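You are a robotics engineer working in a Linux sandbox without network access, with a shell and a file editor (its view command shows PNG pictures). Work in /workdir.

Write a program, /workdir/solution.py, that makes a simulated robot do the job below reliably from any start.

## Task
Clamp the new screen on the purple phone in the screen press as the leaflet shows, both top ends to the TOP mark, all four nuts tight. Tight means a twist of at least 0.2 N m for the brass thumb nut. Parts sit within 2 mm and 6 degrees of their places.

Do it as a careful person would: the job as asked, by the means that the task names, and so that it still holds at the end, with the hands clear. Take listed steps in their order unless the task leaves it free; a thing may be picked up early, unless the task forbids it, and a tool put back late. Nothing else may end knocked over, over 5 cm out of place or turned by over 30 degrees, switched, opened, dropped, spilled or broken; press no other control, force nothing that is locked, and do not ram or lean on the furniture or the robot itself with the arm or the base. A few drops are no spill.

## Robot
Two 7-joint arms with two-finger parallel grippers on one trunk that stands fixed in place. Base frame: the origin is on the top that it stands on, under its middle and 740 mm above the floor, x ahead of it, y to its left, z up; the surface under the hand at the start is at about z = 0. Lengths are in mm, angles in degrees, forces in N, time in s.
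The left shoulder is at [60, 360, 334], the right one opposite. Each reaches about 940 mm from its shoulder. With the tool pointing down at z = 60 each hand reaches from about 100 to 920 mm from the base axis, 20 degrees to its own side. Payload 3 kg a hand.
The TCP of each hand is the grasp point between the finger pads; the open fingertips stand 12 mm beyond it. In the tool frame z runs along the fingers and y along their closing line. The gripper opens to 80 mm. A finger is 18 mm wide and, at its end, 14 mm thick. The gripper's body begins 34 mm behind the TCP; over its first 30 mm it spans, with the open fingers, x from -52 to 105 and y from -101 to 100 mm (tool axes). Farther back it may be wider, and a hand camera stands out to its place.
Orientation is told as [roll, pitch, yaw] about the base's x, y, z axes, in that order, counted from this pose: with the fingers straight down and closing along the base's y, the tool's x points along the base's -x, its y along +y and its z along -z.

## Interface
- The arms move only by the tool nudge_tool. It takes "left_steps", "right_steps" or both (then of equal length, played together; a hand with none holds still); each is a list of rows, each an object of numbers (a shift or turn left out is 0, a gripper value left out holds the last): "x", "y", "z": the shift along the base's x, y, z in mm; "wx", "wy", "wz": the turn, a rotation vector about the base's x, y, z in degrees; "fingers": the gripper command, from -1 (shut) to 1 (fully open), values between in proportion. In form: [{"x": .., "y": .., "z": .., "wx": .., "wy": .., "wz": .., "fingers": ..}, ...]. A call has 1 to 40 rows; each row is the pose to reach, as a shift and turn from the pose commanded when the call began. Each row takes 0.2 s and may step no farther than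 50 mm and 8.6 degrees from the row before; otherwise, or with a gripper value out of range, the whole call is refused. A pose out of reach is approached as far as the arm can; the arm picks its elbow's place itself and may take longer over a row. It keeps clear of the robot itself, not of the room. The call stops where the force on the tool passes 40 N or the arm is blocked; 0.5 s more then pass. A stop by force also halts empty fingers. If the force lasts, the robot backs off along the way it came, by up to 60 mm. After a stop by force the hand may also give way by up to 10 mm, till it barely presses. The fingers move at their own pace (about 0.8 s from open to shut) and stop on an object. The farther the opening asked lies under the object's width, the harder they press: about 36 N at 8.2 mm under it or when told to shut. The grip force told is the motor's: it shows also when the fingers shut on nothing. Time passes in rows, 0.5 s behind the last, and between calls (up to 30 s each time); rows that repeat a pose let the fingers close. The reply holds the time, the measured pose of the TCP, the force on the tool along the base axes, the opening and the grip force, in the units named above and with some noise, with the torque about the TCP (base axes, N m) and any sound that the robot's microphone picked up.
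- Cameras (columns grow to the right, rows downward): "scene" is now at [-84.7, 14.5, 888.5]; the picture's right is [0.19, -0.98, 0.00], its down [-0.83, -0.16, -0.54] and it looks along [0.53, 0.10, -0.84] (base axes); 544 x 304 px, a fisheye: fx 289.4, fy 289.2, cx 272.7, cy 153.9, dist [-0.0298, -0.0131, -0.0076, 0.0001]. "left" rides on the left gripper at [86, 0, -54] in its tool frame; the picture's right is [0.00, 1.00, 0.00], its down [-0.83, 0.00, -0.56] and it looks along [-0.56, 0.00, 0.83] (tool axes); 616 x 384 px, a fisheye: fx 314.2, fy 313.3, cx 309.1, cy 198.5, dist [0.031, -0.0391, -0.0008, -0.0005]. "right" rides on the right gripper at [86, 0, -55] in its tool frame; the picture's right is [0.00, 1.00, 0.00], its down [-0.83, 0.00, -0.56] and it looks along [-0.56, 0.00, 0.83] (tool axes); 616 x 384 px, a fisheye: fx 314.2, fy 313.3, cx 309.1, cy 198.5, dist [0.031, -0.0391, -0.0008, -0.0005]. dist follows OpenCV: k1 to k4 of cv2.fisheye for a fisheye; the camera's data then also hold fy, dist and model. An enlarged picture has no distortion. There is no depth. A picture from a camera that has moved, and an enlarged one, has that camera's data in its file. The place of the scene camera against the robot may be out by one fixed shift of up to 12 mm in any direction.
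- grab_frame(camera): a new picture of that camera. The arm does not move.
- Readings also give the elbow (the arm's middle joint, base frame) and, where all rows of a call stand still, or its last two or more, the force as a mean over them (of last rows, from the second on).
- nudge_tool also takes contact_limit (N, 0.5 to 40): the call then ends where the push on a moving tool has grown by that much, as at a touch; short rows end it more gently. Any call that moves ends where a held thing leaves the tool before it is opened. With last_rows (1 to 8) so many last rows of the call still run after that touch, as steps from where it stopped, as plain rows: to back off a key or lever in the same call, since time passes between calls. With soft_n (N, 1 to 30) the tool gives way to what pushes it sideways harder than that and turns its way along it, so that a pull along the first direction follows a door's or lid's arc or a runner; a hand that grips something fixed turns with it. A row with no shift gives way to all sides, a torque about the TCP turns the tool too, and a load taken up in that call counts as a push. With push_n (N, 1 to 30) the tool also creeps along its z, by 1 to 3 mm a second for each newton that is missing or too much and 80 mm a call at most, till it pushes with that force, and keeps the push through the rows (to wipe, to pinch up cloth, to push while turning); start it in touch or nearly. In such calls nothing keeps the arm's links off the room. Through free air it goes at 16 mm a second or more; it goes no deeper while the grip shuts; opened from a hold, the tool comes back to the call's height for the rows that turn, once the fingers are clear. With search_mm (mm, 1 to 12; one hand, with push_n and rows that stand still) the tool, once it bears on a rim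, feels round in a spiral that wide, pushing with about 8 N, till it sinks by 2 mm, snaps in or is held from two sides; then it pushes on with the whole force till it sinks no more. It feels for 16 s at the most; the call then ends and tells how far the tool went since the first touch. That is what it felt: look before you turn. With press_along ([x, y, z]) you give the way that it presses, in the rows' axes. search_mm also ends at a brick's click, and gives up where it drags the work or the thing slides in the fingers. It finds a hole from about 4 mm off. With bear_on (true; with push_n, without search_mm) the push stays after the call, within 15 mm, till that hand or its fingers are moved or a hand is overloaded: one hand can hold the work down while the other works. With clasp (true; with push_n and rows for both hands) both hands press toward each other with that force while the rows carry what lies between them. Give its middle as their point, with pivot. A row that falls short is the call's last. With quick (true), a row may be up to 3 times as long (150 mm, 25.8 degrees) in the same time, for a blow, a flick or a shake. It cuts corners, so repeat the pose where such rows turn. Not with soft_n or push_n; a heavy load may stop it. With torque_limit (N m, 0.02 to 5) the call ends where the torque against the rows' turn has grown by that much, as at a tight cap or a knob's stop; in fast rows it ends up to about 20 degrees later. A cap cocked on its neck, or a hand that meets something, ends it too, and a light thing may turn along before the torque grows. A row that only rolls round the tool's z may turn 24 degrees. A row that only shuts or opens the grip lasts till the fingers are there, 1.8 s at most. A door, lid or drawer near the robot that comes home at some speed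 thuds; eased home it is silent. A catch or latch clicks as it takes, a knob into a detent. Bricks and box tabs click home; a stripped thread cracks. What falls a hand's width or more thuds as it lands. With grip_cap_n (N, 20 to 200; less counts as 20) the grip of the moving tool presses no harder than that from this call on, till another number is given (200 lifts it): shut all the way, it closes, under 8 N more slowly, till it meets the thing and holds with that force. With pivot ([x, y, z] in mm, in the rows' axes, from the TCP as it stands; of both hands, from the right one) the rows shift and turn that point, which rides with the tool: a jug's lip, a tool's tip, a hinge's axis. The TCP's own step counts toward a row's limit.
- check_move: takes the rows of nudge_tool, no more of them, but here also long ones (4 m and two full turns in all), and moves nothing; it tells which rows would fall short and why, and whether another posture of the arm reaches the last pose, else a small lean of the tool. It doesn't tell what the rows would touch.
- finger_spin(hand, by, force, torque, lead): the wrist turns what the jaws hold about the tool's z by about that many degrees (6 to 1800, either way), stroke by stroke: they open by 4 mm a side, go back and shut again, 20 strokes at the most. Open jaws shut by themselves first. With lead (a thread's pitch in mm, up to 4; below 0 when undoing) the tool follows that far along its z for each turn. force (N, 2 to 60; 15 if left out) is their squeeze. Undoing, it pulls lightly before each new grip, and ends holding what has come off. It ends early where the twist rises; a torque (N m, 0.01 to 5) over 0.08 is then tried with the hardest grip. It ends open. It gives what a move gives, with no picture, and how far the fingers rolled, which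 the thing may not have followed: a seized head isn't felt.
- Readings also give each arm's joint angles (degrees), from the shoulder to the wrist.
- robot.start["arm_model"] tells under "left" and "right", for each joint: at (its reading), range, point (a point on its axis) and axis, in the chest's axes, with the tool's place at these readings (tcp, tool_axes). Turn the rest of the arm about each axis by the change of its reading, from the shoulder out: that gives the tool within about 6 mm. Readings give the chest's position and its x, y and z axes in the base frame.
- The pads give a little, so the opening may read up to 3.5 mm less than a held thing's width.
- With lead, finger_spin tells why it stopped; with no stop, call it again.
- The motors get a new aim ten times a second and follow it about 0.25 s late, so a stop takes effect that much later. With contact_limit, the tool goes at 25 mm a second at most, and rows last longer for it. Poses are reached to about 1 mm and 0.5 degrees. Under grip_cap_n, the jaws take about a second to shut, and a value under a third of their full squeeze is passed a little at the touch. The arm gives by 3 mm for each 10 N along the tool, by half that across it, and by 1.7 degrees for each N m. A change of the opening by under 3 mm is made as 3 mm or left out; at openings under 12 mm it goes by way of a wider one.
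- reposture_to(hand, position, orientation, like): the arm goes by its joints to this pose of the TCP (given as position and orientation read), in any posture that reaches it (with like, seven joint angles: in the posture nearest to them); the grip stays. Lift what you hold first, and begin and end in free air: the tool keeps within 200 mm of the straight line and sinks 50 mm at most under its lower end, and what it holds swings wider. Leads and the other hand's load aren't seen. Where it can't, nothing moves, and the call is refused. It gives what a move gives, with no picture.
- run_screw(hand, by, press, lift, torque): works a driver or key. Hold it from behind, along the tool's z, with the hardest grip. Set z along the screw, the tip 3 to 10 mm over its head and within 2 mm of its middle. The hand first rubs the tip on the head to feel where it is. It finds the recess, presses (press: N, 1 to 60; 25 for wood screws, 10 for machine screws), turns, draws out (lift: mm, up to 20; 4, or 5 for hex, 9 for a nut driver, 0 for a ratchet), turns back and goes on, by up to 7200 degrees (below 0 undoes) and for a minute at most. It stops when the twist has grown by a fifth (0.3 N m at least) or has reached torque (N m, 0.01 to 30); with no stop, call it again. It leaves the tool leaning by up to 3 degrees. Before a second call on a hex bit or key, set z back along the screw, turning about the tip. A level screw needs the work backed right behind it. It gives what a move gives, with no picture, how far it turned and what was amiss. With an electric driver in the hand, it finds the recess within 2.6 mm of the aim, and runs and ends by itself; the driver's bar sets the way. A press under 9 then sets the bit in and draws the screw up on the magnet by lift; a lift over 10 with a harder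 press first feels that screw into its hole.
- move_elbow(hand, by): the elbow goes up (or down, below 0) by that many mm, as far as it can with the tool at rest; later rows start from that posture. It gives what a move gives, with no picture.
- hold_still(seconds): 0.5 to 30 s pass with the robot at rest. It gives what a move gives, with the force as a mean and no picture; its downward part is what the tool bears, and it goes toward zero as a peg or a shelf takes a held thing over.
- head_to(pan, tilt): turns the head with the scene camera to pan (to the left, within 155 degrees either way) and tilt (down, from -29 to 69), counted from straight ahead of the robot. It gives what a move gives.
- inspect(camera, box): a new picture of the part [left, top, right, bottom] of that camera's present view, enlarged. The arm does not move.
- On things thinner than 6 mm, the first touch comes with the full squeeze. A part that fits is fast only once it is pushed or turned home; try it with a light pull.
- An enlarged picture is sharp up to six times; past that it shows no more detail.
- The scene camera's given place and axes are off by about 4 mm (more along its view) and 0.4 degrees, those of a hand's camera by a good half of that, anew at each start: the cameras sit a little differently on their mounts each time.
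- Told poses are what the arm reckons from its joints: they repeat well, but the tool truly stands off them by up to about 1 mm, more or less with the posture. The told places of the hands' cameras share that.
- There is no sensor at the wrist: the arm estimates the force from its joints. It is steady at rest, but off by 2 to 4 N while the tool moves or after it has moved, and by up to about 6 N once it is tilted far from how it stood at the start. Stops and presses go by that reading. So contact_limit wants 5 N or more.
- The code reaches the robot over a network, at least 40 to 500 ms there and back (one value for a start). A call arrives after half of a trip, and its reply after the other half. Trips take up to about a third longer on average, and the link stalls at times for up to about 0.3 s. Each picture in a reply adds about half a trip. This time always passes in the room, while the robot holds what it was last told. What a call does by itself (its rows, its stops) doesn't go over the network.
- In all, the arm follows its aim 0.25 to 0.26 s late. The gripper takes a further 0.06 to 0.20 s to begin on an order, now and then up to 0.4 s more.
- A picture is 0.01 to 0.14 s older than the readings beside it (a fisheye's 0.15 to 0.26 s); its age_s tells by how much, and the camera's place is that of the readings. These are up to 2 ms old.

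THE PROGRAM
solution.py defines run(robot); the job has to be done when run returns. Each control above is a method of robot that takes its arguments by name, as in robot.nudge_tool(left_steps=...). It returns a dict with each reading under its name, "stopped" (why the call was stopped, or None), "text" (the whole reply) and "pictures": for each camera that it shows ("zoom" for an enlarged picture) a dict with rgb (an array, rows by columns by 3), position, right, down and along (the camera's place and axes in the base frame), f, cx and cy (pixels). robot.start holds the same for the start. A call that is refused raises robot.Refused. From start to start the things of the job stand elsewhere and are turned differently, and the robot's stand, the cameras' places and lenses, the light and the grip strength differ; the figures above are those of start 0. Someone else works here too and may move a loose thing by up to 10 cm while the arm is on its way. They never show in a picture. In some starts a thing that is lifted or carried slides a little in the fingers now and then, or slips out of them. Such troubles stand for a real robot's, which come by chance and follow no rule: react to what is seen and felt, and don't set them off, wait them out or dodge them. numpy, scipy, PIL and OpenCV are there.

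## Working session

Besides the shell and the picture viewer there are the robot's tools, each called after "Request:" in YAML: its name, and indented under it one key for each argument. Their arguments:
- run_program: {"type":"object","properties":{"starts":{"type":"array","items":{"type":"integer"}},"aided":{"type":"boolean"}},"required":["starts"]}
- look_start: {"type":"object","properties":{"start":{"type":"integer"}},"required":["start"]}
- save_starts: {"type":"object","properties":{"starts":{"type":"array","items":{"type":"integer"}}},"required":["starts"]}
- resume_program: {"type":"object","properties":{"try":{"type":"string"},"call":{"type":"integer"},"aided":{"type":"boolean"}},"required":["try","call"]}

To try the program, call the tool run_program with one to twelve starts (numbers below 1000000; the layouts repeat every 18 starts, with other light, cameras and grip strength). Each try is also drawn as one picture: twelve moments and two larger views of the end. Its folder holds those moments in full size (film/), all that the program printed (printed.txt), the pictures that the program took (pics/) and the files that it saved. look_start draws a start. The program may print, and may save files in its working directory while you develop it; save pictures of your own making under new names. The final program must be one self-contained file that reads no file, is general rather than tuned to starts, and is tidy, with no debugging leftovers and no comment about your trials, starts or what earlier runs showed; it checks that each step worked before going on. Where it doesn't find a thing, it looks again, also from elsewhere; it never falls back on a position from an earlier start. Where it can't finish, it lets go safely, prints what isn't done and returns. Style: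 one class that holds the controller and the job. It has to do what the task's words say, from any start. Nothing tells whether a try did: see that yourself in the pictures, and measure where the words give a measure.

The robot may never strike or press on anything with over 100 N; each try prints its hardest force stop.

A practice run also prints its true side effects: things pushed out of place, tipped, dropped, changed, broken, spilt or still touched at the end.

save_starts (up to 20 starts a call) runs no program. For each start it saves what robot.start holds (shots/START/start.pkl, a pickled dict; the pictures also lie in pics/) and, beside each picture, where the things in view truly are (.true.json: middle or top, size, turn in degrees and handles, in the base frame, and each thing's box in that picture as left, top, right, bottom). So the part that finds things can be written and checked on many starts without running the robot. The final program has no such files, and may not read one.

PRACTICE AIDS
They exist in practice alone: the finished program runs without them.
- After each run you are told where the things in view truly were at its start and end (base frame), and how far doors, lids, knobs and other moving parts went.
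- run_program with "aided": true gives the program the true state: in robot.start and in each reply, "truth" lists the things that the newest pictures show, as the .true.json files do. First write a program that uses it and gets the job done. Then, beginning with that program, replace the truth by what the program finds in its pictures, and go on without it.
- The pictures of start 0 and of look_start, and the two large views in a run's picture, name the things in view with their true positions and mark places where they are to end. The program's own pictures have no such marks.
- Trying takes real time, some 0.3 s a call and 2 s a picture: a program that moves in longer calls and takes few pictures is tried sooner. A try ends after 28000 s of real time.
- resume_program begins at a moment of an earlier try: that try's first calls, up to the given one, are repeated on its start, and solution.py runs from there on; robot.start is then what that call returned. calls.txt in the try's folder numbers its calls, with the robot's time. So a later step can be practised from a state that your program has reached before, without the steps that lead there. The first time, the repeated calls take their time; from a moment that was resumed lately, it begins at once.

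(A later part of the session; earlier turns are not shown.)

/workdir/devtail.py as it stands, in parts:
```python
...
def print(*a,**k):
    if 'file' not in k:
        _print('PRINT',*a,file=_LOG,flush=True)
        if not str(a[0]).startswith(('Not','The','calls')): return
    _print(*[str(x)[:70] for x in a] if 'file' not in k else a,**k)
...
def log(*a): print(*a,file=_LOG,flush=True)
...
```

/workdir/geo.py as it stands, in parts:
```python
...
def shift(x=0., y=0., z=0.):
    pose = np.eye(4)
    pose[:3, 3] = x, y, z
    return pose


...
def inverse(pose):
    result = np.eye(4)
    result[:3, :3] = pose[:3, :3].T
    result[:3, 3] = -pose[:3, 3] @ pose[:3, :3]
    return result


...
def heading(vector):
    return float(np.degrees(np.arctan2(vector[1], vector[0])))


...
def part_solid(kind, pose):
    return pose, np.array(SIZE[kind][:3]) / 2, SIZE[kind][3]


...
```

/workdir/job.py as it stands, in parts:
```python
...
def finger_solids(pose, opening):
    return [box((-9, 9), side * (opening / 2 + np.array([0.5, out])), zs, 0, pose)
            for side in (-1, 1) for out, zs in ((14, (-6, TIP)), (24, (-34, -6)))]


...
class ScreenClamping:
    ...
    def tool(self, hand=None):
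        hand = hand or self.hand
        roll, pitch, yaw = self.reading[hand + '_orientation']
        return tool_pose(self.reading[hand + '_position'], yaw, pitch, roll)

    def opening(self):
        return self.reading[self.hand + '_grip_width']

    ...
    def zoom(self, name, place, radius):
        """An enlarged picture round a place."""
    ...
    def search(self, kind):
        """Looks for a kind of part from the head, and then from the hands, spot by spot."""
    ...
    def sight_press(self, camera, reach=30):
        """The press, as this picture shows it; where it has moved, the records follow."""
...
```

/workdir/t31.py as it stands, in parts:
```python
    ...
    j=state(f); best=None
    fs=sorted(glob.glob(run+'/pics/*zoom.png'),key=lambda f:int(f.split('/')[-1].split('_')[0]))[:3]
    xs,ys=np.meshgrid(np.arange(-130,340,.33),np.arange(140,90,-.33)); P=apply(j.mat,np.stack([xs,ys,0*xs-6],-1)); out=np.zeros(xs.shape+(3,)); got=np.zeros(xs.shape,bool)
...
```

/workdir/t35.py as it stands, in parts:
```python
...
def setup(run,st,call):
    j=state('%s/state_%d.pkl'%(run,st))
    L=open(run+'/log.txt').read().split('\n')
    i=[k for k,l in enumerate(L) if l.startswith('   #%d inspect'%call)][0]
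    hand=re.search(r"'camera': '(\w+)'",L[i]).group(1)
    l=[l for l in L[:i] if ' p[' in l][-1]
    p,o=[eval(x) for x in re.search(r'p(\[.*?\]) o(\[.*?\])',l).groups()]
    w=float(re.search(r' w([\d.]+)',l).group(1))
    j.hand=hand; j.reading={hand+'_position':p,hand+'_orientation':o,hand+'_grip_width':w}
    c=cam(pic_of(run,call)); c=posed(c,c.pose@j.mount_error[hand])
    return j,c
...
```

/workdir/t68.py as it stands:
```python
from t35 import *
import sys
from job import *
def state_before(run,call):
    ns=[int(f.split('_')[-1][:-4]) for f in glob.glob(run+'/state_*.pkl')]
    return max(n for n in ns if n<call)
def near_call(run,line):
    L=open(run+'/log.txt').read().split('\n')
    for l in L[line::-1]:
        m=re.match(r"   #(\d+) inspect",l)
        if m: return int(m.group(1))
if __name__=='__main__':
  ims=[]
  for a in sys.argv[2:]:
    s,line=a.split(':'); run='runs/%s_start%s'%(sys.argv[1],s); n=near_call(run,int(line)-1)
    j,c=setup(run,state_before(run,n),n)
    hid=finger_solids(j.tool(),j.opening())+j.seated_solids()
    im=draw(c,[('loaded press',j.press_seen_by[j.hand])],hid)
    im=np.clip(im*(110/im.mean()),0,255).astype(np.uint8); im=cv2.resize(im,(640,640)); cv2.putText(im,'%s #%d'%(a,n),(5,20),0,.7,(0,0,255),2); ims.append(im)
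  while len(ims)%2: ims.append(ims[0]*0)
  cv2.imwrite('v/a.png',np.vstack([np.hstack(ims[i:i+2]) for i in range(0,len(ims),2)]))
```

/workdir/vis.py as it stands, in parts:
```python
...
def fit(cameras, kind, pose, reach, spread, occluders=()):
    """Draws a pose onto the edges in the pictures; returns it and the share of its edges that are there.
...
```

```bash
cd /workdir; python - <<'E'
import glob,re
for f in sorted(glob.glob('runs/032_start*/log.txt')):
    out=[]
    for l in open(f):
        if l.startswith('NUTYAW'):
            m=re.match(r'NUTYAW (\[.*?\]) -> (\[.*?\]) (\S+) (.*)',l)
            a,b=eval(m.group(1)),eval(m.group(2))
            d='%+d'%((b[0][1]-a[0][1]+180)%360-180) if a and b else '?'
            out.append('%s/%d%s'%(d,float(m.group(3)),'' if 'twist' in m.group(4) else '!'))
    print(f.split('/')[1][4:],' '.join(out))
E
python summ2.py 032 | cut -c1-260
```

```text
start418 -6/680 -8/49 -33/63 ?/21 -5/318 -4/621 -7/668 -1/116 ?/318 +0/44 -5/363 -2/267 ?/44
start438 -20/17 -18/2 +5/696 -25/12 -4/2 -5/138 -1/70 -2/21 -2/2 -1/48 +0/2 -1/227
start457 -33/226 +7/691 -29/42 ?/12 +0/45 -3/243 -3/2 ?/258 -3/96 -2/330 -2/2 ?/94
start476 +3/367 +2/687 ?/11 -28/11 -2/54 -1/38 ?/38 -3/45 -1/12 +0/38 ?/32 -1/38
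start498 -28/48 -19/11 ?/56 ?/270! -27/12 -3/278 -2/357 ?/216 -7/573 +0/44 -4/379 ?/396 -4/440
start521 -19/1 -21/11 -12/2 ?/693 -4/226 -1/232 -1/55 ?/89 -1/122 -3/464 -3/209 ?/302
start554 -20/17 -21/45 -30/42 ?/2 -4/220 -6/319 -3/139 ?/48 -3/257 +0/39 -6/510 ?/48
start563 -96/64 -8/2 ?/46 -50/98 -2/329 -4/264 ?/415 -2/226 +0/1 -4/679 ?/2 ?/217 -1/38 +0/130
start604 -5/222 -33/21 ?/48 -20/11 -3/459 -6/215 ?/329 -6/497 -2/431 -4/670 ?/512 -1/272
start623 -14/114 -27/11 -13/2 -10/2 -3/195 -5/365 -3/216 ?/195 ?/21 -5/375 +0/39 -3/217 ?/226
start646 ?/11 +12/702 -11/45 -47/52 ?/49 -2/2 -4/1 -5/11 ?/1 -1/2 -1/44 -7/375
start661 -10/2 -22/11 ?/11 -19/12 -3/278 -3/220 ?/194 -5/480 -1/149 -5/261 ?/220 -6/106
032_start418 
  bar,-38,0: L394 stagel
032_start438 
  nut,-38,52: L607 PRESS MOVED [313. -15.] [311. -14.]; 
  ightennut,-38,52: L878 PRESS MOVED [311. -14.] [310. -12.]
032_start457 
  nut,-38,52: L624 PRESS MOVED [313. -65.] [312. -63.]
032_start476 
  nut,38,-52: L567 PRESS MOVED [313.  35.] [312.  37.]
032_start498 
  nut,38,52: L773 nut is not seen to sit in its place; L792 nut is not where it was; L812 a move (right: held thing left tool; L838 DRAG nut [309.75  40.97  22.5 ] yaw -129.1 tilt 180.0; L857 nut is not where it was
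032_start521 
  nut,38,-52: L572 PRESS MOVED [263.  35.] [263.  37.]; 
  nut,38,52: L734 stagel
032_start554 
  sleeve,38,52: L279 stager; 
  washer,38,-52: L448 washer is not in fingers; L452 arm fell short; L480 washer is not where it was; 
  nut,-38,-52: L798 stagel; 
  nut,38,52: L897 stagel; 
  ightennut,38,-52: L987 PRESS MOVED [263.  35.] [262.  37.]
032_start563 
  sleeve,38,52: L270 stager; 
  nut,-38,52: L635 nut has moved; L682 PRESS MOVED [263.  35.] [263.  37.]; 
  nut,-38,-52: L723 nut is not where it was; L790 nut is not seen to sit in its place; 
  ightennut,-38,52: L977 PRESS MOVED [263.  37.] [263.  35.]
032_start604 
  phone,0,0: L64 a move (right: held thing left tool; 
  screen,0,0: L123 stager; 
  pad,0,0: L206 pad is not where it was; 
  bar,-38,0: L439 a move (left: held thing left tool; 
  nut,38,-52: L649 a move (left: held thing left tool; L711 PRESS MOVED [313. -15.] [313. -13.]; 
  nut,38,52: L890 stagel; 
  ightennut,38,-52: L980 PRESS MOVED [313. -13.] [311. -11.]; 
  ightennut,-38,52: L1078 PRESS MOVED [311. -11.] [311.  -9.]
032_start623 
  bar,-38,0: L357 stagel; 
  nut,-38,52: L673 PRESS MOVED [263.  35.] [261.  36.]
032_start646 
  washer,38,-52: L385 washer has moved; 
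  nut,-38,52: L642 PRESS MOVED [313.  35.] [311.  36.]; 
  nut,-38,-52: L670 nut has moved; L691 nut is not where it was; 
  nut,38,52: L771 stager
032_start661 
  pad,0,0: L126 pad has moved; L143 pad is not where it was; 
  sleeve,38,52: L293 stager; 
  ightennut,38,52: L909 PRESS MOVED [313. -15.] [312. -13.]
```

```bash
cd /workdir && for s in 521 661; do grep -n "STOP" runs/032_start$s/log.txt | grep -v "twist\|contact\|grown\|touch" | cut -c1-260; done; echo; grep -n "" runs/032_start498/log.txt | sed -n '745,900p' | grep -v "fit \|inspect\|reposture" | cut -c1-215
```

```text
252:   #158 t236 nudge_tool r {'push_n': 8, 'search_mm': 3, 'press_along': [0, 0, -1]} p[210.6, 73.6, 37.7] o[-0.1, -0.2, -180.0] F[-1.3, -1.0, 0.1] w12.5 g25 el[134, -179, 596] q7=-106 q4=143 q3=4 STOP stopped in row 1 (right hand): it sank and bears again, o
287:   #183 t274 nudge_tool r {'push_n': 8, 'search_mm': 3, 'press_along': [0, 0, -1]} p[314.8, -3.2, 37.2] o[0.1, -0.5, -0.5] F[0.2, -0.3, 0.5] w12.6 g25 el[125, -179, 598] q7=35 q4=146 q3=-18 STOP stopped in row 1 (right hand): it sank and bears again, or is
350:   #227 t342 nudge_tool r {'push_n': 8, 'search_mm': 3, 'press_along': [0, 0, -1]} p[300.0, 73.5, 51.9] o[0.3, -0.1, 179.8] F[1.3, -0.9, -0.7] w21.4 g25 el[155, -184, 592] q7=-119 q4=137 q3=-1 STOP stopped in row 1 (right hand): it sank and bears again, or
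420:   #289 t518 nudge_tool l {'push_n': 8, 'search_mm': 3, 'press_along': [0, 0, -1]} p[274.3, 23.0, 51.6] o[-0.2, 0.7, 0.3] F[-0.6, 0.3, 1.3] w21.4 g39 el[171, 244, 619] q7=69 q4=154 q3=15 STOP stopped in row 1 (left hand): it sank and bears again, or is hel
497:   #339 t602 nudge_tool l {'push_n': 8, 'search_mm': 3, 'press_along': [0, 0, -1]} p[364.8, 22.5, 59.6] o[0.1, -0.7, 179.7] F[-1.9, -0.1, 1.0] w17.7 g38 el[203, 254, 608] q7=-122 q4=145 q3=16 STOP stopped in row 1 (left hand): it sank and bears again, or i
723:   #485 t1134 nudge_tool r {'grip_cap_n': 200} p[425.1, -363.7, 17.1] o[0.2, -17.6, 87.5] F[0.2, -1.5, -0.7] w23.5 g39 el[243, -365, 604] q7=-150 q4=152 q3=5 STOP stopped in row 1 (right hand): F passed its limit at 40 N (the readings are from after the

747:   #475 t1180 nudge_tool r {'contact_limit': 8} p[346.8, -108.6, 18.4] o[0.0, 0.1, -178.3] F[-1.0, 0.1, -0.4] w33.4 g0 el[207, -247, 603] q7=-132 q4=156 q3=2
748:FELT d[-0.4   0.38  0.1 ] r[ 0.  -0.1 -0. ]
749:   #476 t1181 nudge_tool r {'grip_cap_n': 200} p[346.8, -108.7, 18.6] o[0.0, 0.1, -178.2] F[-0.7, 0.2, 0.4] w23.5 g29 el[207, -247, 603] q7=-132 q4=156 q3=2
750:   #477 t1183 nudge_tool r  p[346.7, -108.9, 59.4] o[0.0, 0.1, -178.3] F[-0.1, 0.4, -1.1] w23.5 g29 el[172, -274, 628] q7=-136 q4=158 q3=6
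751:   #479 t1185 nudge_tool r  p[314.3, -0.8, 87.0] o[0.2, 0.1, -179.6] F[0.5, 0.5, 0.7] w23.5 g29 el[155, -251, 627] q7=-121 q4=148 q3=10
755:INHAND nut d[-0.    0.11  0.19] r[ 0.    2.42 -0.  ] now [-0.38  0.41 -7.91] yaw -90.1 tilt 2.3
757:PRESS d[ 0.26 -0.87  0.19] r[ 0.06 -0.04 -0.5 ]
758:   #482 t1187 nudge_tool r  p[314.9, -1.9, 86.7] o[-0.3, -2.4, 179.9] F[1.6, 0.5, 0.9] w23.5 g29 el[158, -252, 626] q7=-126 q4=148 q3=13
759:   #483 t1190 nudge_tool r {'contact_limit': 8} p[314.4, -2.2, 71.6] o[-0.3, -2.4, 179.9] F[0.1, -1.0, -0.1] w23.5 g29 el[168, -243, 619] q7=-124 q4=148 q3=12 STOP stopped in row 12 (right hand): F changed by as
760:FELT d[-0.22 -0.04  1.19] r[0.24 0.12 0.01]
761:   #484 t1214 finger_spin r  p[317.3, -1.5, 72.0] o[2.2, -0.4, 90.1] F[-0.8, 0.9, 0.7] w0.0 g17 el[151, -230, 619] q7=-42 q4=147 q3=-1 STOP the grip shut on nothing
762:      TEXT ['fingers rolled: 270.0', 'strokes: 2', 'stopped: the grip shut on nothing']
764:NUTYAW [(64.0, 23.0)] -> [] 270.0 the grip shut on nothing
765:   #486 t1215 nudge_tool r  p[317.3, -1.5, 71.9] o[2.2, -0.4, 90.1] F[-0.6, 1.0, 0.6] w35.9 g0 el[151, -230, 619] q7=-42 q4=147 q3=-1
766:   #487 t1217 nudge_tool r  p[318.1, -1.6, 98.2] o[2.2, -0.4, 90.1] F[-1.2, 0.9, -0.4] w35.9 g0 el[138, -249, 631] q7=-41 q4=148 q3=-1
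767:   #489 t1219 nudge_tool r  p[314.8, -1.8, 142.3] o[-0.1, 0.0, 90.1] F[-0.7, 1.2, -1.2] w80.0 g0 el[114, -283, 647] q7=-36 q4=149 q3=-2
770:PRESS d[ 0.4  -1.07  0.58] r[ 0.   -0.   -0.43]
772:SEAT nut None
773:PRINT the nut is not seen to sit in its place
774:===== recover call 491
775:   #493 t1221 nudge_tool r  p[314.7, -1.6, 147.2] o[-0.1, 0.0, 90.1] F[0.1, 1.5, -0.7] w80.0 g0 el[112, -286, 648] q7=-36 q4=149 q3=-2
776:   #496 t1226 nudge_tool r  p[314.7, -0.7, 142.4] o[0.0, 0.1, 179.9] F[-1.8, 0.6, 1.3] w80.0 g0 el[116, -283, 646] q7=-125 q4=149 q3=2
779:PRESS d[ 1.06 -0.45  0.16] r[-0.03 -0.03 -0.39]
781:SEAT nut None
782:   #500 t1232 nudge_tool r  p[314.7, -0.8, 150.8] o[-0.1, -0.1, 23.8] F[1.3, -0.2, -0.1] w80.0 g0 el[111, -288, 649] q7=31 q4=149 q3=2
783:   #501 t1234 nudge_tool r  p[314.5, -0.6, 152.9] o[-0.1, -0.3, -15.2] F[0.6, 0.6, -0.7] w80.0 g0 el[110, -290, 649] q7=70 q4=149 q3=2
785:STOCK 1.2s
786:   #504 t1237 nudge_tool r  p[314.5, -1.6, 247.1] o[0.2, -0.1, -15.2] F[0.5, 0.6, 1.9] w80.0 g0 el[67, -344, 660] q7=69 q4=146 q3=3
790:STOCK 1.6s 
791:     nut [406.51  -8.85  10.5 ] yaw -0.1 tilt 0.0 1.00 TRUE [407.0, -9.0, 11.0] yaw 21.0 tilt 0
792:PRINT the nut is not where it was
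793:===== recover call 505
794:   #507 t1241 nudge_tool r  p[314.6, -1.5, 252.3] o[0.2, -0.1, -15.2] F[0.8, 0.7, 1.3] w80.0 g0 el[65, -347, 660] q7=69 q4=145 q3=3
795:   #510 t1244 nudge_tool r  p[406.7, -8.3, 106.0] o[-0.1, 0.1, 0.3] F[0.9, 1.7, 0.9] w80.0 g0 el[172, -246, 619] q7=45 q4=139 q3=-0
799:STOCK 0.1s 
800:     nut [406.9   -9.56  10.5 ] yaw 85.3 tilt 0.0 1.01 TRUE [407.0, -9.0, 11.0] yaw 21.0 tilt 0
801:PLAN True nut direct right cost 0.31 pick [406.9   -9.56  18.3 ] yaw 175.3 lean [0. 0.] put [314.79  -1.19  65.3 ] yaw -179.7 lean [-0.  0.]
802:   #515 t1250 nudge_tool r  p[406.9, -9.1, 61.8] o[-0.2, 0.1, 159.5] F[0.2, -0.7, -0.3] w32.5 g0 el[237, -268, 592] q7=-96 q4=137 q3=24
803:   #516 t1252 nudge_tool r  p[406.8, -9.0, 48.8] o[-0.1, 0.1, 175.3] F[0.4, 0.2, -0.2] w32.5 g0 el[251, -270, 583] q7=-108 q4=136 q3=26
807:   #518 t1256 nudge_tool r {'contact_limit': 8} p[406.5, -9.2, 18.4] o[-0.1, 0.1, 175.3] F[-0.8, 0.9, 0.9] w32.5 g0 el[268, -258, 564] q7=-105 q4=134 q3=21
808:FELT d[-0.42  0.34  0.1 ] r[ 0.09 -0.11  0.01]
809:   #519 t1257 nudge_tool r {'grip_cap_n': 200} p[407.2, -9.0, 18.4] o[-0.1, 0.1, 175.3] F[-0.3, 0.4, 0.8] w23.5 g29 el[268, -258, 564] q7=-105 q4=134 q3=21
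810:   #520 t1259 nudge_tool r  p[407.1, -9.6, 59.8] o[-0.1, 0.1, 175.2] F[-0.1, 1.3, 0.5] w23.5 g30 el[245, -275, 589] q7=-109 q4=136 q3=27
811:   #522 t1261 nudge_tool r  p[315.1, -0.0, 86.9] o[0.1, 0.4, -179.7] F[-1.1, 1.1, 0.5] w0.0 g20 el[190, -276, 622] q7=-107 q4=148 q3=36 STOP stopped in row 6 (right hand): the held thing left the tool; the comma
812:PRINT a move was stopped in row 6 (right hand): the held thing left the tool; the commanded pose is now the measured one
813:===== recover call 522
814:   #523 t1262 nudge_tool r  p[315.3, -0.0, 86.9] o[0.1, 0.4, -179.7] F[-1.0, 0.9, 0.6] w8.0 g0 el[190, -276, 622] q7=-107 q4=148 q3=36
815:   #525 t1264 nudge_tool r  p[315.0, -0.1, 124.8] o[0.1, 0.4, -179.7] F[0.5, 0.9, -0.2] w8.0 g0 el[149, -288, 640] q7=-116 q4=149 q3=44
819:   #531 t1271 nudge_tool r  p[314.8, -0.9, 205.4] o[0.0, 0.1, 179.8] F[-0.7, 0.2, 0.4] w79.8 g0 el[88, -324, 657] q7=-125 q4=147 q3=-3
823:STOCK 2.5s 
824:     nut [311.92  40.42  22.5 ] yaw -20.8 tilt 0.0 0.90 TRUE [310.0, 41.0, 23.0] yaw 14.0 tilt 180
825:COMB 0.0s
826:   #534 t1276 nudge_tool r  p[314.9, -1.0, 142.4] o[0.1, -0.3, -150.0] F[-1.3, 0.4, 0.4] w79.8 g0 el[115, -282, 646] q7=-156 q4=149 q3=-3
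829:PRESS d[ 0.49 -0.33 -0.43] r[-0.02 -0.08 -0.49]
831:SEAT nut None
832:   #538 t1285 nudge_tool r  p[311.9, 40.2, 117.7] o[-0.3, 0.3, 150.0] F[0.7, 0.6, 0.7] w79.8 g0 el[126, -239, 630] q7=-94 q4=143 q3=-8
836:STOCK 1.6s 
837:     nut [309.75  40.97  22.5 ] yaw -129.1 tilt 180.0 0.96 TRUE [310.0, 41.0, 23.0] yaw 14.0 tilt 180
838:PRINT-ish DRAG nut [309.75  40.97  22.5 ] yaw -129.1 tilt 180.0
839:   #541 t1297 nudge_tool r  p[314.5, 39.7, 64.2] o[0.2, -0.1, 59.9] F[-0.5, 0.6, 0.8] w0.0 g22 el[126, -189, 604] q7=-14 q4=141 q3=-16
840:   #542 t1301 nudge_tool r {'contact_limit': 6} p[314.8, 39.6, 42.3] o[0.2, -0.1, 59.9] F[-0.5, 0.2, 1.7] w0.0 g22 el[134, -174, 592] q7=-16 q4=140 q3=-14 STOP stopped in row 17 (right hand): F changed by as muc
841:FELT d[ 0.22 -0.07  8.  ] r[ 0.19  0.12 -0.1 ]
842:   #543 t1304 nudge_tool r {'push_n': 7, 'press_along': [0, 0, -1]} p[341.4, 33.6, 42.4] o[0.4, -0.1, 60.0] F[-3.4, 1.1, 8.9] w0.0 g22 el[146, -174, 589] q7=-19 q4=138 q3=-13
843:   #544 t1306 nudge_tool r  p[341.8, 31.9, 92.8] o[0.2, -0.1, 60.0] F[0.4, 0.6, 0.0] w0.0 g21 el[130, -210, 616] q7=-15 q4=140 q3=-18
844:DRAGGED [323.28  37.35  22.5 ] yaw -129.1 tilt 180.0 1.5s
845:   #546 t1314 nudge_tool r  p[323.7, 36.5, 115.6] o[-0.3, 0.2, 0.0] F[0.3, 1.4, 0.6] w79.6 g0 el[106, -221, 626] q7=47 q4=142 q3=-30
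849:STOCK 1.0s 
850:     nut [364.38  31.57  10.5 ] yaw -170.9 tilt 0.0 0.96 TRUE [364.0, 31.0, 11.0] yaw 152.0 tilt 0
851:   #549 t1318 nudge_tool r  p[323.4, 36.9, 211.6] o[-0.3, 0.2, 0.0] F[-0.3, 0.5, 0.2] w79.6 g0 el[106, -302, 652] q7=58 q4=140 q3=-33
855:STOCK 1.5s 
856:     nut [363.72  31.64  10.5 ] yaw 50.0 tilt 0.0 1.02 TRUE [364.0, 31.0, 11.0] yaw 152.0 tilt 0
857:PRINT the nut is not where it was
858:===== recover call 550
859:   #552 t1321 nudge_tool r  p[323.5, 36.8, 216.4] o[-0.3, 0.2, 0.0] F[0.0, 0.1, -0.1] w79.6 g0 el[105, -306, 653] q7=58 q4=140 q3=-33
860:   #555 t1326 nudge_tool r  p[352.9, 33.2, 134.3] o[0.4, -0.1, 156.0] F[-0.4, -0.6, 0.8] w79.6 g0 el[121, -234, 629] q7=-109 q4=139 q3=-24
861:   #556 t1329 nudge_tool r  p[363.3, 31.4, 105.7] o[0.3, -0.2, -149.9] F[-0.4, 0.6, 0.0] w79.6 g0 el[140, -218, 617] q7=-164 q4=138 q3=-15
865:STOCK 0.1s 
866:     nut [363.89  31.57  10.5 ] yaw -66.2 tilt 0.0 0.99 TRUE [364.0, 31.0, 11.0] yaw 152.0 tilt 0
867:PLAN True nut direct right cost 0.31 pick [363.89  31.57  18.3 ] yaw 173.8 lean [0. 0.] put [314.79  -1.19  65.3 ] yaw -179.7 lean [-0.  0.]
868:   #561 t1332 nudge_tool r  p[363.6, 31.5, 49.6] o[0.2, -0.1, 173.6] F[-0.1, 0.2, 1.2] w33.2 g0 el[146, -173, 588] q7=-136 q4=136 q3=-17
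872:   #563 t1337 nudge_tool r {'contact_limit': 8} p[364.0, 31.6, 18.3] o[0.2, -0.1, 173.6] F[-0.5, -0.1, 1.1] w33.2 g0 el[156, -154, 568] q7=-139 q4=135 q3=-14
873:FELT d[0.1  0.27 0.  ] r[-0.19  0.12 -0.2 ]
874:   #564 t1338 nudge_tool r {'grip_cap_n': 200} p[363.9, 31.6, 18.3] o[0.2, -0.1, 173.6] F[-1.0, 0.0, 1.2] w23.5 g29 el[156, -154, 568] q7=-139 q4=135 q3=-14
875:   #565 t1340 nudge_tool r  p[363.8, 31.4, 58.7] o[0.2, -0.1, 173.6] F[-0.7, -0.3, 0.7] w23.5 g29 el[143, -179, 593] q7=-135 q4=137 q3=-18
876:   #567 t1342 nudge_tool r  p[314.7, -0.4, 87.2] o[0.1, -0.1, -179.8] F[-0.3, 0.3, -0.5] w23.5 g30 el[119, -226, 626] q7=-135 q4=148 q3=-21
880:INHAND nut d[-0.   -0.1   0.34] r[-0.04  0.18 -0.  ] now [-0.05  0.15 -7.47] yaw 120.2 tilt 0.4
882:PRESS d[ 0.36 -0.51 -0.13] r[ 0.08 -0.04 -0.44]
884:   #570 t1344 nudge_tool r  p[314.4, -1.5, 86.3] o[0.1, -0.1, 179.7] F[-0.4, 0.5, -0.5] w23.5 g29 el[119, -225, 625] q7=-134 q4=148 q3=-21
885:   #571 t1348 nudge_tool r {'contact_limit': 8} p[314.9, -2.2, 71.5] o[0.2, -0.1, 179.7] F[-1.8, -1.5, -0.5] w23.5 g29 el[123, -213, 618] q7=-136 q4=148 q3=-19 STOP stopped in row 12 (right hand): F changed by a
886:FELT d[ 0.09 -0.2   1.88] r[-0.05 -0.13  0.06]
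887:   #572 t1389 finger_spin r  p[314.8, -2.4, 70.0] o[0.6, 0.4, -1.0] F[-1.4, 0.7, 0.3] w37.8 g0 el[134, -218, 619] q7=46 q4=148 q3=-12
888:      TEXT ['fingers rolled: 720.0', 'strokes: 5']
889:   #573 t1393 nudge_tool r  p[314.1, -2.1, 69.3] o[0.4, -0.2, 53.7] F[0.0, -0.3, 2.1] w37.8 g0 el[149, -228, 619] q7=-2 q4=148 q3=-2
892:PRESS d[-0.    0.    0.74] r[-0.02 -0.02  0.  ]
893:   #575 t1394 nudge_tool r {'contact_limit': 8} p[313.9, -3.3, 70.4] o[-0.3, -0.1, 53.7] F[-0.7, -0.2, 1.0] w37.8 g0 el[147, -228, 620] q7=-0 q4=149 q3=-3
894:FELT d[-0.41 -0.46 -0.67] r[-0.1 -0.3 -0. ]
895:   #576 t1446 finger_spin r  p[314.6, -2.5, 68.4] o[-0.8, -0.2, 53.5] F[-0.6, -0.2, 0.8] w38.6 g0 el[145, -225, 619] q7=0 q4=148 q3=-5
896:      TEXT ['fingers rolled: 720.0', 'strokes: 6']
899:PRESS d[ 0.15 -0.17  0.73] r[-0.04 -0.03 -0.13]
900:   #578 t1447 nudge_tool r {'contact_limit': 8} p[314.6, -2.5, 69.9] o[0.0, -0.3, 53.5] F[-0.6, -0.5, 1.1] w38.6 g0 el[146, -227, 619] q7=-1 q4=149 q3=-4
```

```bash
cd /workdir && cat > t69.py <<'E'
import glob,re,numpy as np,sys
rows=[]
for f in sorted(sum([glob.glob('runs/%s_start*/log.txt'%a) for a in sys.argv[1:]],[])):
    L=open(f).read().split('\n'); last=None; inh=None; felt=None
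    for i,l in enumerate(L):
        if l.startswith('INHAND nut'): inh=l
        if l.startswith('FELT'): felt=l
        m=re.search(r'#(\d+) t\d+ (\w+) (\w) .*?p(\[.*?\]) o(\[.*?\]) F(\[.*?\]) w([\d.]+)',l)
        if m:
            cur=(np.array(eval(m.group(4))),np.array(eval(m.group(5))),float(m.group(7)))
            if m.group(2)=='finger_spin' and last[2]<27:
                tot=0; k=i
                while k<len(L) and not L[k].startswith(('SEAT','=====')):
                    r=re.search(r'rolled: ([\d.]+)',L[k]) if 'TEXT' in L[k] else None
                    if r: tot+=float(r.group(1))
                    k+=1
                rows.append((np.hypot(*last[1][:2]),f.split('/')[1],i+1,float(inh.split('tilt')[1]),felt[5:30],np.linalg.norm((cur[0]-last[0])[:2]),tot,l.split('STOP')[1][:25] if 'STOP' in l else ''))
            last=cur
rows.sort(key=lambda r:-r[0])
print(len(rows))
for k,r in enumerate(rows):
    if k<14 or r[7] or not 2100<r[6]<2300: print('lean %.1f %s L%d inhand tilt %.1f %s shift %.1f total %d %s'%r)
E
python t69.py 027 030 032; grep -n "SEAT pad\|SEAT screen\|SEAT phone" runs/032_start*/log.txt | grep pad | cut -c1-120
```

```text
120
lean 2.4 032_start498 L761 inhand tilt 2.3 d[-0.22 -0.04  1.19] r[0. shift 3.0 total 270  the grip shut on nothing
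lean 1.7 032_start661 L737 inhand tilt 1.9 d[-0.03  0.65  1.48] r[-0 shift 0.4 total 2171 
lean 0.7 032_start498 L629 inhand tilt 0.5 d[0.02 0.04 1.7 ] r[-0.1  shift 0.7 total 2171 
lean 0.7 032_start646 L814 inhand tilt 0.3 d[0.05 0.03 3.29] r[-0.22 shift 1.0 total 2212 
lean 0.6 027_start0 L569 inhand tilt 0.4 d[ 0.03 -0.02  1.74] r[ 0 shift 1.0 total 300 
lean 0.6 027_start4 L851 inhand tilt 0.2 d[0.15 0.48 5.7 ] r[-0.16 shift 3.6 total 300 
lean 0.6 030_start301 L581 inhand tilt 0.3 d[0.2  0.33 1.79] r[-0.26 shift 0.1 total 2212 
lean 0.5 032_start563 L581 inhand tilt 0.4 d[0.23 0.   3.09] r[ 0.02 shift 0.2 total 2224 
lean 0.5 027_start4 L738 inhand tilt 0.5 d[ 0.33 -0.11  1.91] r[ 0 shift 0.6 total 300 
lean 0.5 032_start554 L936 inhand tilt 0.4 d[-0.26  0.19  1.53] r[ 0 shift 2.2 total 2162 
lean 0.4 030_start281 L580 inhand tilt 0.3 d[-0.03  0.16  1.29] r[ 0 shift 1.7 total 2172 
lean 0.4 032_start604 L930 inhand tilt 0.4 d[-0.3  -0.16  1.44] r[ 0 shift 0.8 total 2171 
lean 0.4 032_start661 L669 inhand tilt 0.2 d[0.5  0.04 1.66] r[-0.2  shift 0.6 total 2171 
lean 0.4 030_start361 L551 inhand tilt 0.3 d[-0.02  0.13  1.77] r[-0 shift 0.9 total 2716 
lean 0.4 027_start6 L655 inhand tilt 0.2 d[ 0.04 -0.27  1.78] r[-0 shift 1.5 total 300 
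lean 0.4 027_start15 L857 inhand tilt 0.3 d[ 0.19 -0.55  2.09] r[ 0 shift 0.3 total 300 
lean 0.4 027_start17 L766 inhand tilt 0.3 d[ 0.33 -0.23  3.17] r[-0 shift 0.4 total 300 
lean 0.4 027_start15 L890 inhand tilt 0.1 d[0.29 0.69 0.86] r[ 0.17 shift 1.0 total 300 
lean 0.4 027_start6 L622 inhand tilt 0.4 d[0.17 0.23 1.94] r[ 0.05 shift 0.9 total 300 
lean 0.4 027_start9 L778 inhand tilt 0.5 d[-0.35  0.11  1.98] r[-0 shift 0.3 total 300 
lean 0.3 027_start0 L851 inhand tilt 0.2 d[ 0.25  0.11 -0.65] r[0. shift 0.4 total 300 
lean 0.3 027_start0 L912 inhand tilt 0.4 d[0.02 0.01 1.88] r[-0.02 shift 0.4 total 300 
lean 0.3 027_start17 L636 inhand tilt 0.3 d[0.18 0.21 1.36] r[ 0.08 shift 1.5 total 300 
lean 0.3 027_start17 L858 inhand tilt 0.1 d[0.07 0.03 1.33] r[-0.33 shift 0.7 total 300 
lean 0.3 032_start604 L688 inhand tilt 0.2 d[-0.1   0.27  1.76] r[-0 shift 0.4 total 3102 
lean 0.3 032_start476 L544 inhand tilt 0.2 d[-0.25 -0.02  1.62] r[ 0 shift 1.0 total 2527 
lean 0.2 032_start457 L556 inhand tilt 0.2 d[-0.63 -0.03  1.23] r[ 0 shift 0.5 total 2386 
lean 0.2 027_start10 L704 inhand tilt 0.2 d[0.2  0.49 1.48] r[-0.13 shift 1.1 total 300 
lean 0.1 027_start10 L873 inhand tilt 0.0 d[-0.38  0.12  1.5 ] r[ 0 shift 0.6 total 300 
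lean 0.1 027_start10 L956 inhand tilt 0.1 d[-0.48  0.01  1.87] r[ 0 shift 0.6 total 300 
lean 0.1 027_start15 L824 inhand tilt 0.1 d[-0.21 -0.17  2.19] r[0. shift 1.1 total 300 
lean 0.1 027_start17 L824 inhand tilt 0.1 d[0.32 0.6  1.06] r[0.17  shift 0.9 total 300 
lean 0.1 030_start262 L855 inhand tilt 0.3 d[-0.56  0.02  1.21] r[ 0 shift 2.9 total 100  the grip shut on nothing
lean 0.1 027_start15 L783 inhand tilt 0.1 d[0.46 0.17 1.83] r[ 0.01 shift 1.4 total 300 
lean 0.1 027_start6 L893 inhand tilt 0.2 d[ 0.15 -0.25  2.  ] r[-0 shift 0.4 total 300 
lean 0.1 027_start9 L712 inhand tilt 0.1 d[-0.25 -0.16  1.57] r[-0 shift 1.3 total 300 
lean 0.1 030_start358 L736 inhand tilt 0.3 d[-0.5   0.09  1.58] r[-0 shift 0.3 total 2542 
lean 0.0 027_start0 L710 inhand tilt 0.3 d[-0.32  0.12  0.04] r[-0 shift 1.2 total 300 
lean 0.0 027_start4 L812 inhand tilt 0.2 d[0.13 0.05 1.44] r[-0.17 shift 0.7 total 300 
runs/032_start418/log.txt:170:SEAT pad d[ 0.01 -0.62  0.15] r[-0.12 -0.66  0.05]
runs/032_start438/log.txt:167:SEAT pad d[-0.06 -0.09  0.15] r[-0.15 -0.67  0.42]
runs/032_start457/log.txt:143:SEAT pad d[-0.37 -0.5   1.26] r[-0.06  0.74  0.12]
runs/032_start476/log.txt:149:SEAT pad d[-0.64 -0.77  1.01] r[ 0.12 -0.69 -0.02]
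runs/032_start498/log.txt:153:SEAT pad d[0.14 0.05 0.32] r[-0.12  0.32 -0.14]
runs/032_start521/log.txt:156:SEAT pad d[ 0.28 -0.51  1.31] r[-0.25  0.89 -0.01]
runs/032_start554/log.txt:171:SEAT pad d[ 0.16 -0.1   0.68] r[0.13 0.36 0.04]
runs/032_start563/log.txt:159:SEAT pad d[ 0.14 -0.49  1.55] r[-0.01  0.96  0.2 ]
runs/032_start604/log.txt:238:SEAT pad d[ 0.29 -0.33 -0.01] r[-0.08 -0.43 -0.22]
runs/032_start623/log.txt:161:SEAT pad d[ 0.46 -0.3   0.51] r[-0.02  0.33 -0.1 ]
runs/032_start646/log.txt:146:SEAT pad d[ 0.38 -0.4   0.84] r[-0.16  0.75  0.09]
runs/032_start661/log.txt:182:SEAT pad d[-0.28 -0.47  1.4 ] r[0.13 0.96 0.23]
```

View /workdir/runs/032_start498/film.png

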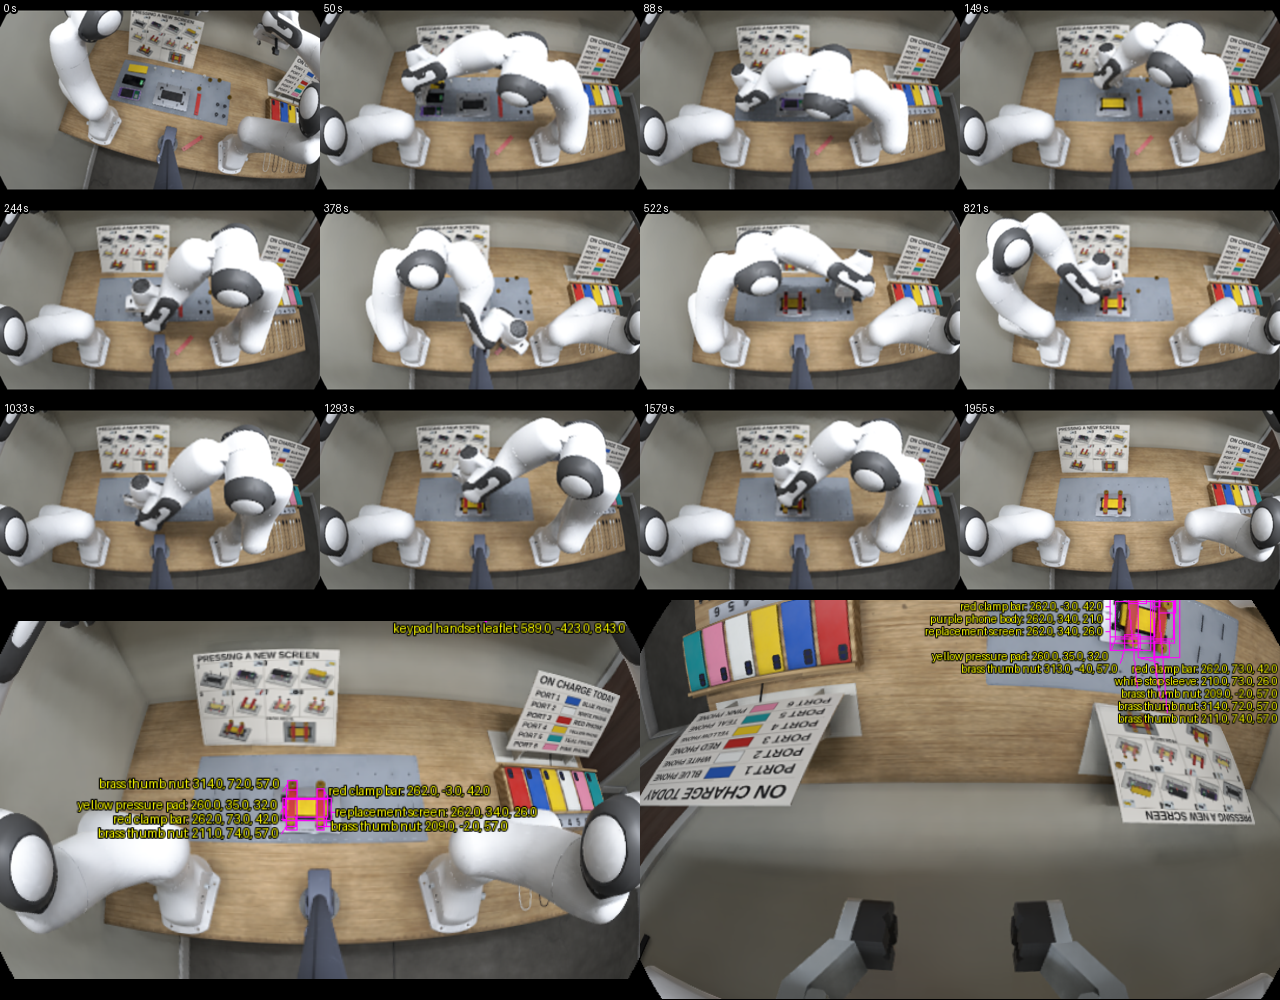

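```bash
cd /workdir && ls runs/032_start498/pics | head -4; ls runs/032_start498/pics | wc -l; ls runs/032_start498 | grep -v state_; sed -n 1,60p geo.py | grep -n "SIZE\|STUD\|PLATE\|BED\|GUIDE\|THREAD\|NUT_" | cut -c1-220
```

```text
000_left.json
000_left.png
000_right.json
000_right.png
348
calls.txt
film
film.png
log.txt
pics
printed.txt
solution.py
21:SIZE = {'phone': (132, 64, 8, 9), 'screen': (132, 64, 2, 9), 'pad': (116, 50, 10, 4), 'bar': (128, 22, 10, 0),
27:NUT_HEAD, NUT_HUB, THREAD_RUN, PITCH, TORQUE = 10, 6.5, 6.3, 1, 0.3
28:MAT_TOP, BED_TOP, PLATE_TOP, GUIDE_TOP, STUD_TOP = 3, 16.5, -1.5, 12, 43
29:STUDS = ((38, -52), (-38, 52), (-38, -52), (38, 52))
```

```bash
cd /workdir && cat > t70.py <<'E'
from t68 import *
import job
run='runs/%s'%sys.argv[1]
L=open(run+'/log.txt').read().split('\n')
# map my call numbers to pictures by order
ins=[(i,int(re.match(r"   #(\d+)",l).group(1))) for i,l in enumerate(L) if re.match(r"   #\d+ inspect",l)]
pics=sorted(glob.glob(run+'/pics/*zoom.png'),key=lambda f:int(f.split('/')[-1].split('_')[0]))
import t35
t35.pic_of=lambda run,call:pics[[n for _,n in ins].index(call)]
last=''
for i,l in enumerate(L):
    if l.startswith('====='): last=l[6:40]
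    if l.startswith('PRESS d') and i>int(sys.argv[2]):
        n=[n for k,n in ins if k<i]
        cand=[m for m in n[-2:] if int(re.search(r"'box': \[(\d+), (\d+), (\d+)",[x for x in L if x.startswith('   #%d inspect'%m)][0]).group(3))-int(re.search(r"'box': \[(\d+)",[x for x in L if x.startswith('   #%d inspect'%m)][0]).group(1))>300]
        if not cand: continue
        j,c=t35.setup(run,state_before(run,cand[-1]),cand[-1])
        if j.hand not in j.press_seen_by: continue
        j.held=None
        j.parts=[p for p in j.parts if p.seated]
        try: p=j.sight_press(c)
        except RuntimeError: continue
        hid=finger_solids(j.tool(),j.opening())+[part_solid(q.kind,q.pose) for q in j.parts if q.kind not in('pad','phone','screen')]
        pose,sc=fit([c],'pad',p@shift(z=15),3,(3,3,.3,.2,.2,2),hid)
        e=inverse(p)@pose
        print(i+1,last,'pad %.1f %.1f yaw %.1f sc %.2f'%(e[0,3],e[1,3],heading(e[:3,0]),sc))
E
python t70.py 032_start498 150 2>&1 | cut -c1-110
```

```text
152 g ['pad', array([0., 0.])] call 70 pad -0.2 -0.1 yaw -0.1 sc 0.97
175 g ['sleeve', array([ 38., -52.])]  pad -0.2 -0.2 yaw -0.2 sc 0.97
184 g ['sleeve', array([ 38., -52.])]  pad -0.1 -0.2 yaw -0.2 sc 0.97
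208 g ['sleeve', array([-38.,  52.])]  pad -0.2 -0.2 yaw -0.0 sc 0.98
217 g ['sleeve', array([-38.,  52.])]  pad -0.3 -0.3 yaw -0.0 sc 0.84
246 g ['sleeve', array([-38., -52.])]  pad -0.2 -0.2 yaw -0.1 sc 0.96
257 g ['sleeve', array([-38., -52.])]  pad -0.3 -0.3 yaw -0.1 sc 0.96
281 g ['sleeve', array([38., 52.])] ca pad -0.2 -0.2 yaw -0.2 sc 0.98
290 g ['sleeve', array([38., 52.])] ca pad -0.1 -0.2 yaw -0.2 sc 0.97
318 g ['bar', array([38.,  0.])] call  pad -0.2 -0.5 yaw -0.3 sc 0.64
327 g ['bar', array([38.,  0.])] call  pad -0.2 -0.3 yaw -0.2 sc 0.79
412 g ['washer', array([ 38., -52.])]  pad -0.2 -0.2 yaw -0.1 sc 0.88
421 g ['washer', array([ 38., -52.])]  pad -0.1 -0.2 yaw -0.1 sc 0.80
450 g ['washer', array([-38.,  52.])]  pad 0.3 -0.4 yaw -0.0 sc 0.80
459 g ['washer', array([-38.,  52.])]  pad -0.3 -0.1 yaw -0.3 sc 0.86
485 g ['washer', array([-38., -52.])]  pad -0.3 -0.4 yaw -0.2 sc 0.84
497 g ['washer', array([-38., -52.])]  pad -0.3 -0.2 yaw -0.0 sc 0.84
522 g ['washer', array([38., 52.])] ca pad -1.6 -0.6 yaw -0.6 sc 0.93
531 g ['washer', array([38., 52.])] ca pad -0.1 -0.3 yaw 0.0 sc 0.92
563 g ['nut', array([ 38., -52.])] cal pad -0.1 -0.1 yaw 0.5 sc 0.69
571 g ['nut', array([ 38., -52.])] cal pad 0.2 -0.2 yaw -0.2 sc 0.88
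578 g ['nut', array([ 38., -52.])] cal pad 0.4 -0.3 yaw -0.3 sc 0.87
585 g ['nut', array([ 38., -52.])] cal pad 0.2 -0.1 yaw -0.3 sc 0.84
600 g ['nut', array([ 38., -52.])] cal pad -0.1 -0.1 yaw -0.1 sc 0.83
625 g ['nut', array([-38.,  52.])] cal pad -0.2 -0.7 yaw -0.4 sc 0.74
633 g ['nut', array([-38.,  52.])] cal pad 0.1 -0.6 yaw -0.5 sc 0.69
640 g ['nut', array([-38.,  52.])] cal pad -0.0 -0.5 yaw -0.7 sc 0.57
647 g ['nut', array([-38.,  52.])] cal pad -0.0 -0.9 yaw -0.6 sc 0.56
662 g ['nut', array([-38.,  52.])] cal pad -0.3 -0.1 yaw -0.5 sc 0.86
694 g ['nut', array([-38., -52.])] cal pad -0.3 -0.4 yaw -0.2 sc 0.90
704 g ['nut', array([-38., -52.])] cal pad -0.0 -0.6 yaw -0.9 sc 0.80
712 g ['nut', array([-38., -52.])] cal pad -0.0 -0.6 yaw -0.9 sc 0.75
720 g ['nut', array([-38., -52.])] cal pad -0.0 -0.7 yaw -1.0 sc 0.72
731 g ['nut', array([-38., -52.])] cal pad -0.1 0.0 yaw -0.2 sc 0.91
757 g ['nut', array([38., 52.])] call  pad -0.4 -0.3 yaw -0.2 sc 0.78
770 g ['nut', array([38., 52.])] call  pad -0.4 -0.1 yaw -0.4 sc 0.91
779 recover call 491 pad -0.4 -0.5 yaw -0.2 sc 0.92
829 recover call 522 pad -0.3 -1.6 yaw -0.6 sc 0.90
882 recover call 550 pad -0.2 -1.7 yaw -0.8 sc 0.79
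892 recover call 550 pad -0.2 -1.2 yaw -0.7 sc 0.79
899 recover call 550 pad -0.2 -1.2 yaw -0.8 sc 0.78
906 recover call 550 pad -0.1 -1.1 yaw -0.8 sc 0.77
917 recover call 550 pad -0.2 -1.5 yaw -0.8 sc 0.95
924 tighten ['nut', array([ 38., -52.] pad -0.4 -1.2 yaw -0.8 sc 0.77
930 tighten ['nut', array([ 38., -52.] pad 0.0 -1.5 yaw -0.8 sc 0.78
942 tighten ['nut', array([-38.,  52.] pad -0.3 -1.6 yaw -0.7 sc 0.93
948 tighten ['nut', array([-38.,  52.] pad -0.3 -1.6 yaw -0.7 sc 0.85
960 tighten ['nut', array([-38., -52.] pad -0.3 -1.3 yaw -0.7 sc 0.91
966 tighten ['nut', array([-38., -52.] pad -0.0 -1.2 yaw -0.8 sc 0.82
978 tighten ['nut', array([38., 52.])] pad -0.3 -1.7 yaw -0.5 sc 0.93
984 tighten ['nut', array([38., 52.])] pad -0.8 -1.7 yaw -0.3 sc 0.81
996 tighten ['nut', array([ 38., -52.] pad -0.2 -1.3 yaw -0.7 sc 0.90
1002 tighten ['nut', array([ 38., -52.] pad -0.0 -1.4 yaw -0.8 sc 0.76
1014 tighten ['nut', array([-38.,  52.] pad -0.3 -1.6 yaw -0.7 sc 0.92
1020 tighten ['nut', array([-38.,  52.] pad -0.3 -1.6 yaw -0.7 sc 0.84
1032 tighten ['nut', array([-38., -52.] pad -0.1 -1.4 yaw -0.7 sc 0.94
1038 tighten ['nut', array([-38., -52.] pad -0.0 -1.2 yaw -0.8 sc 0.82
1050 tighten ['nut', array([38., 52.])] pad -0.2 -1.8 yaw -0.5 sc 0.93
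1056 tighten ['nut', array([38., 52.])] pad -0.7 -1.8 yaw -0.3 sc 0.81
```

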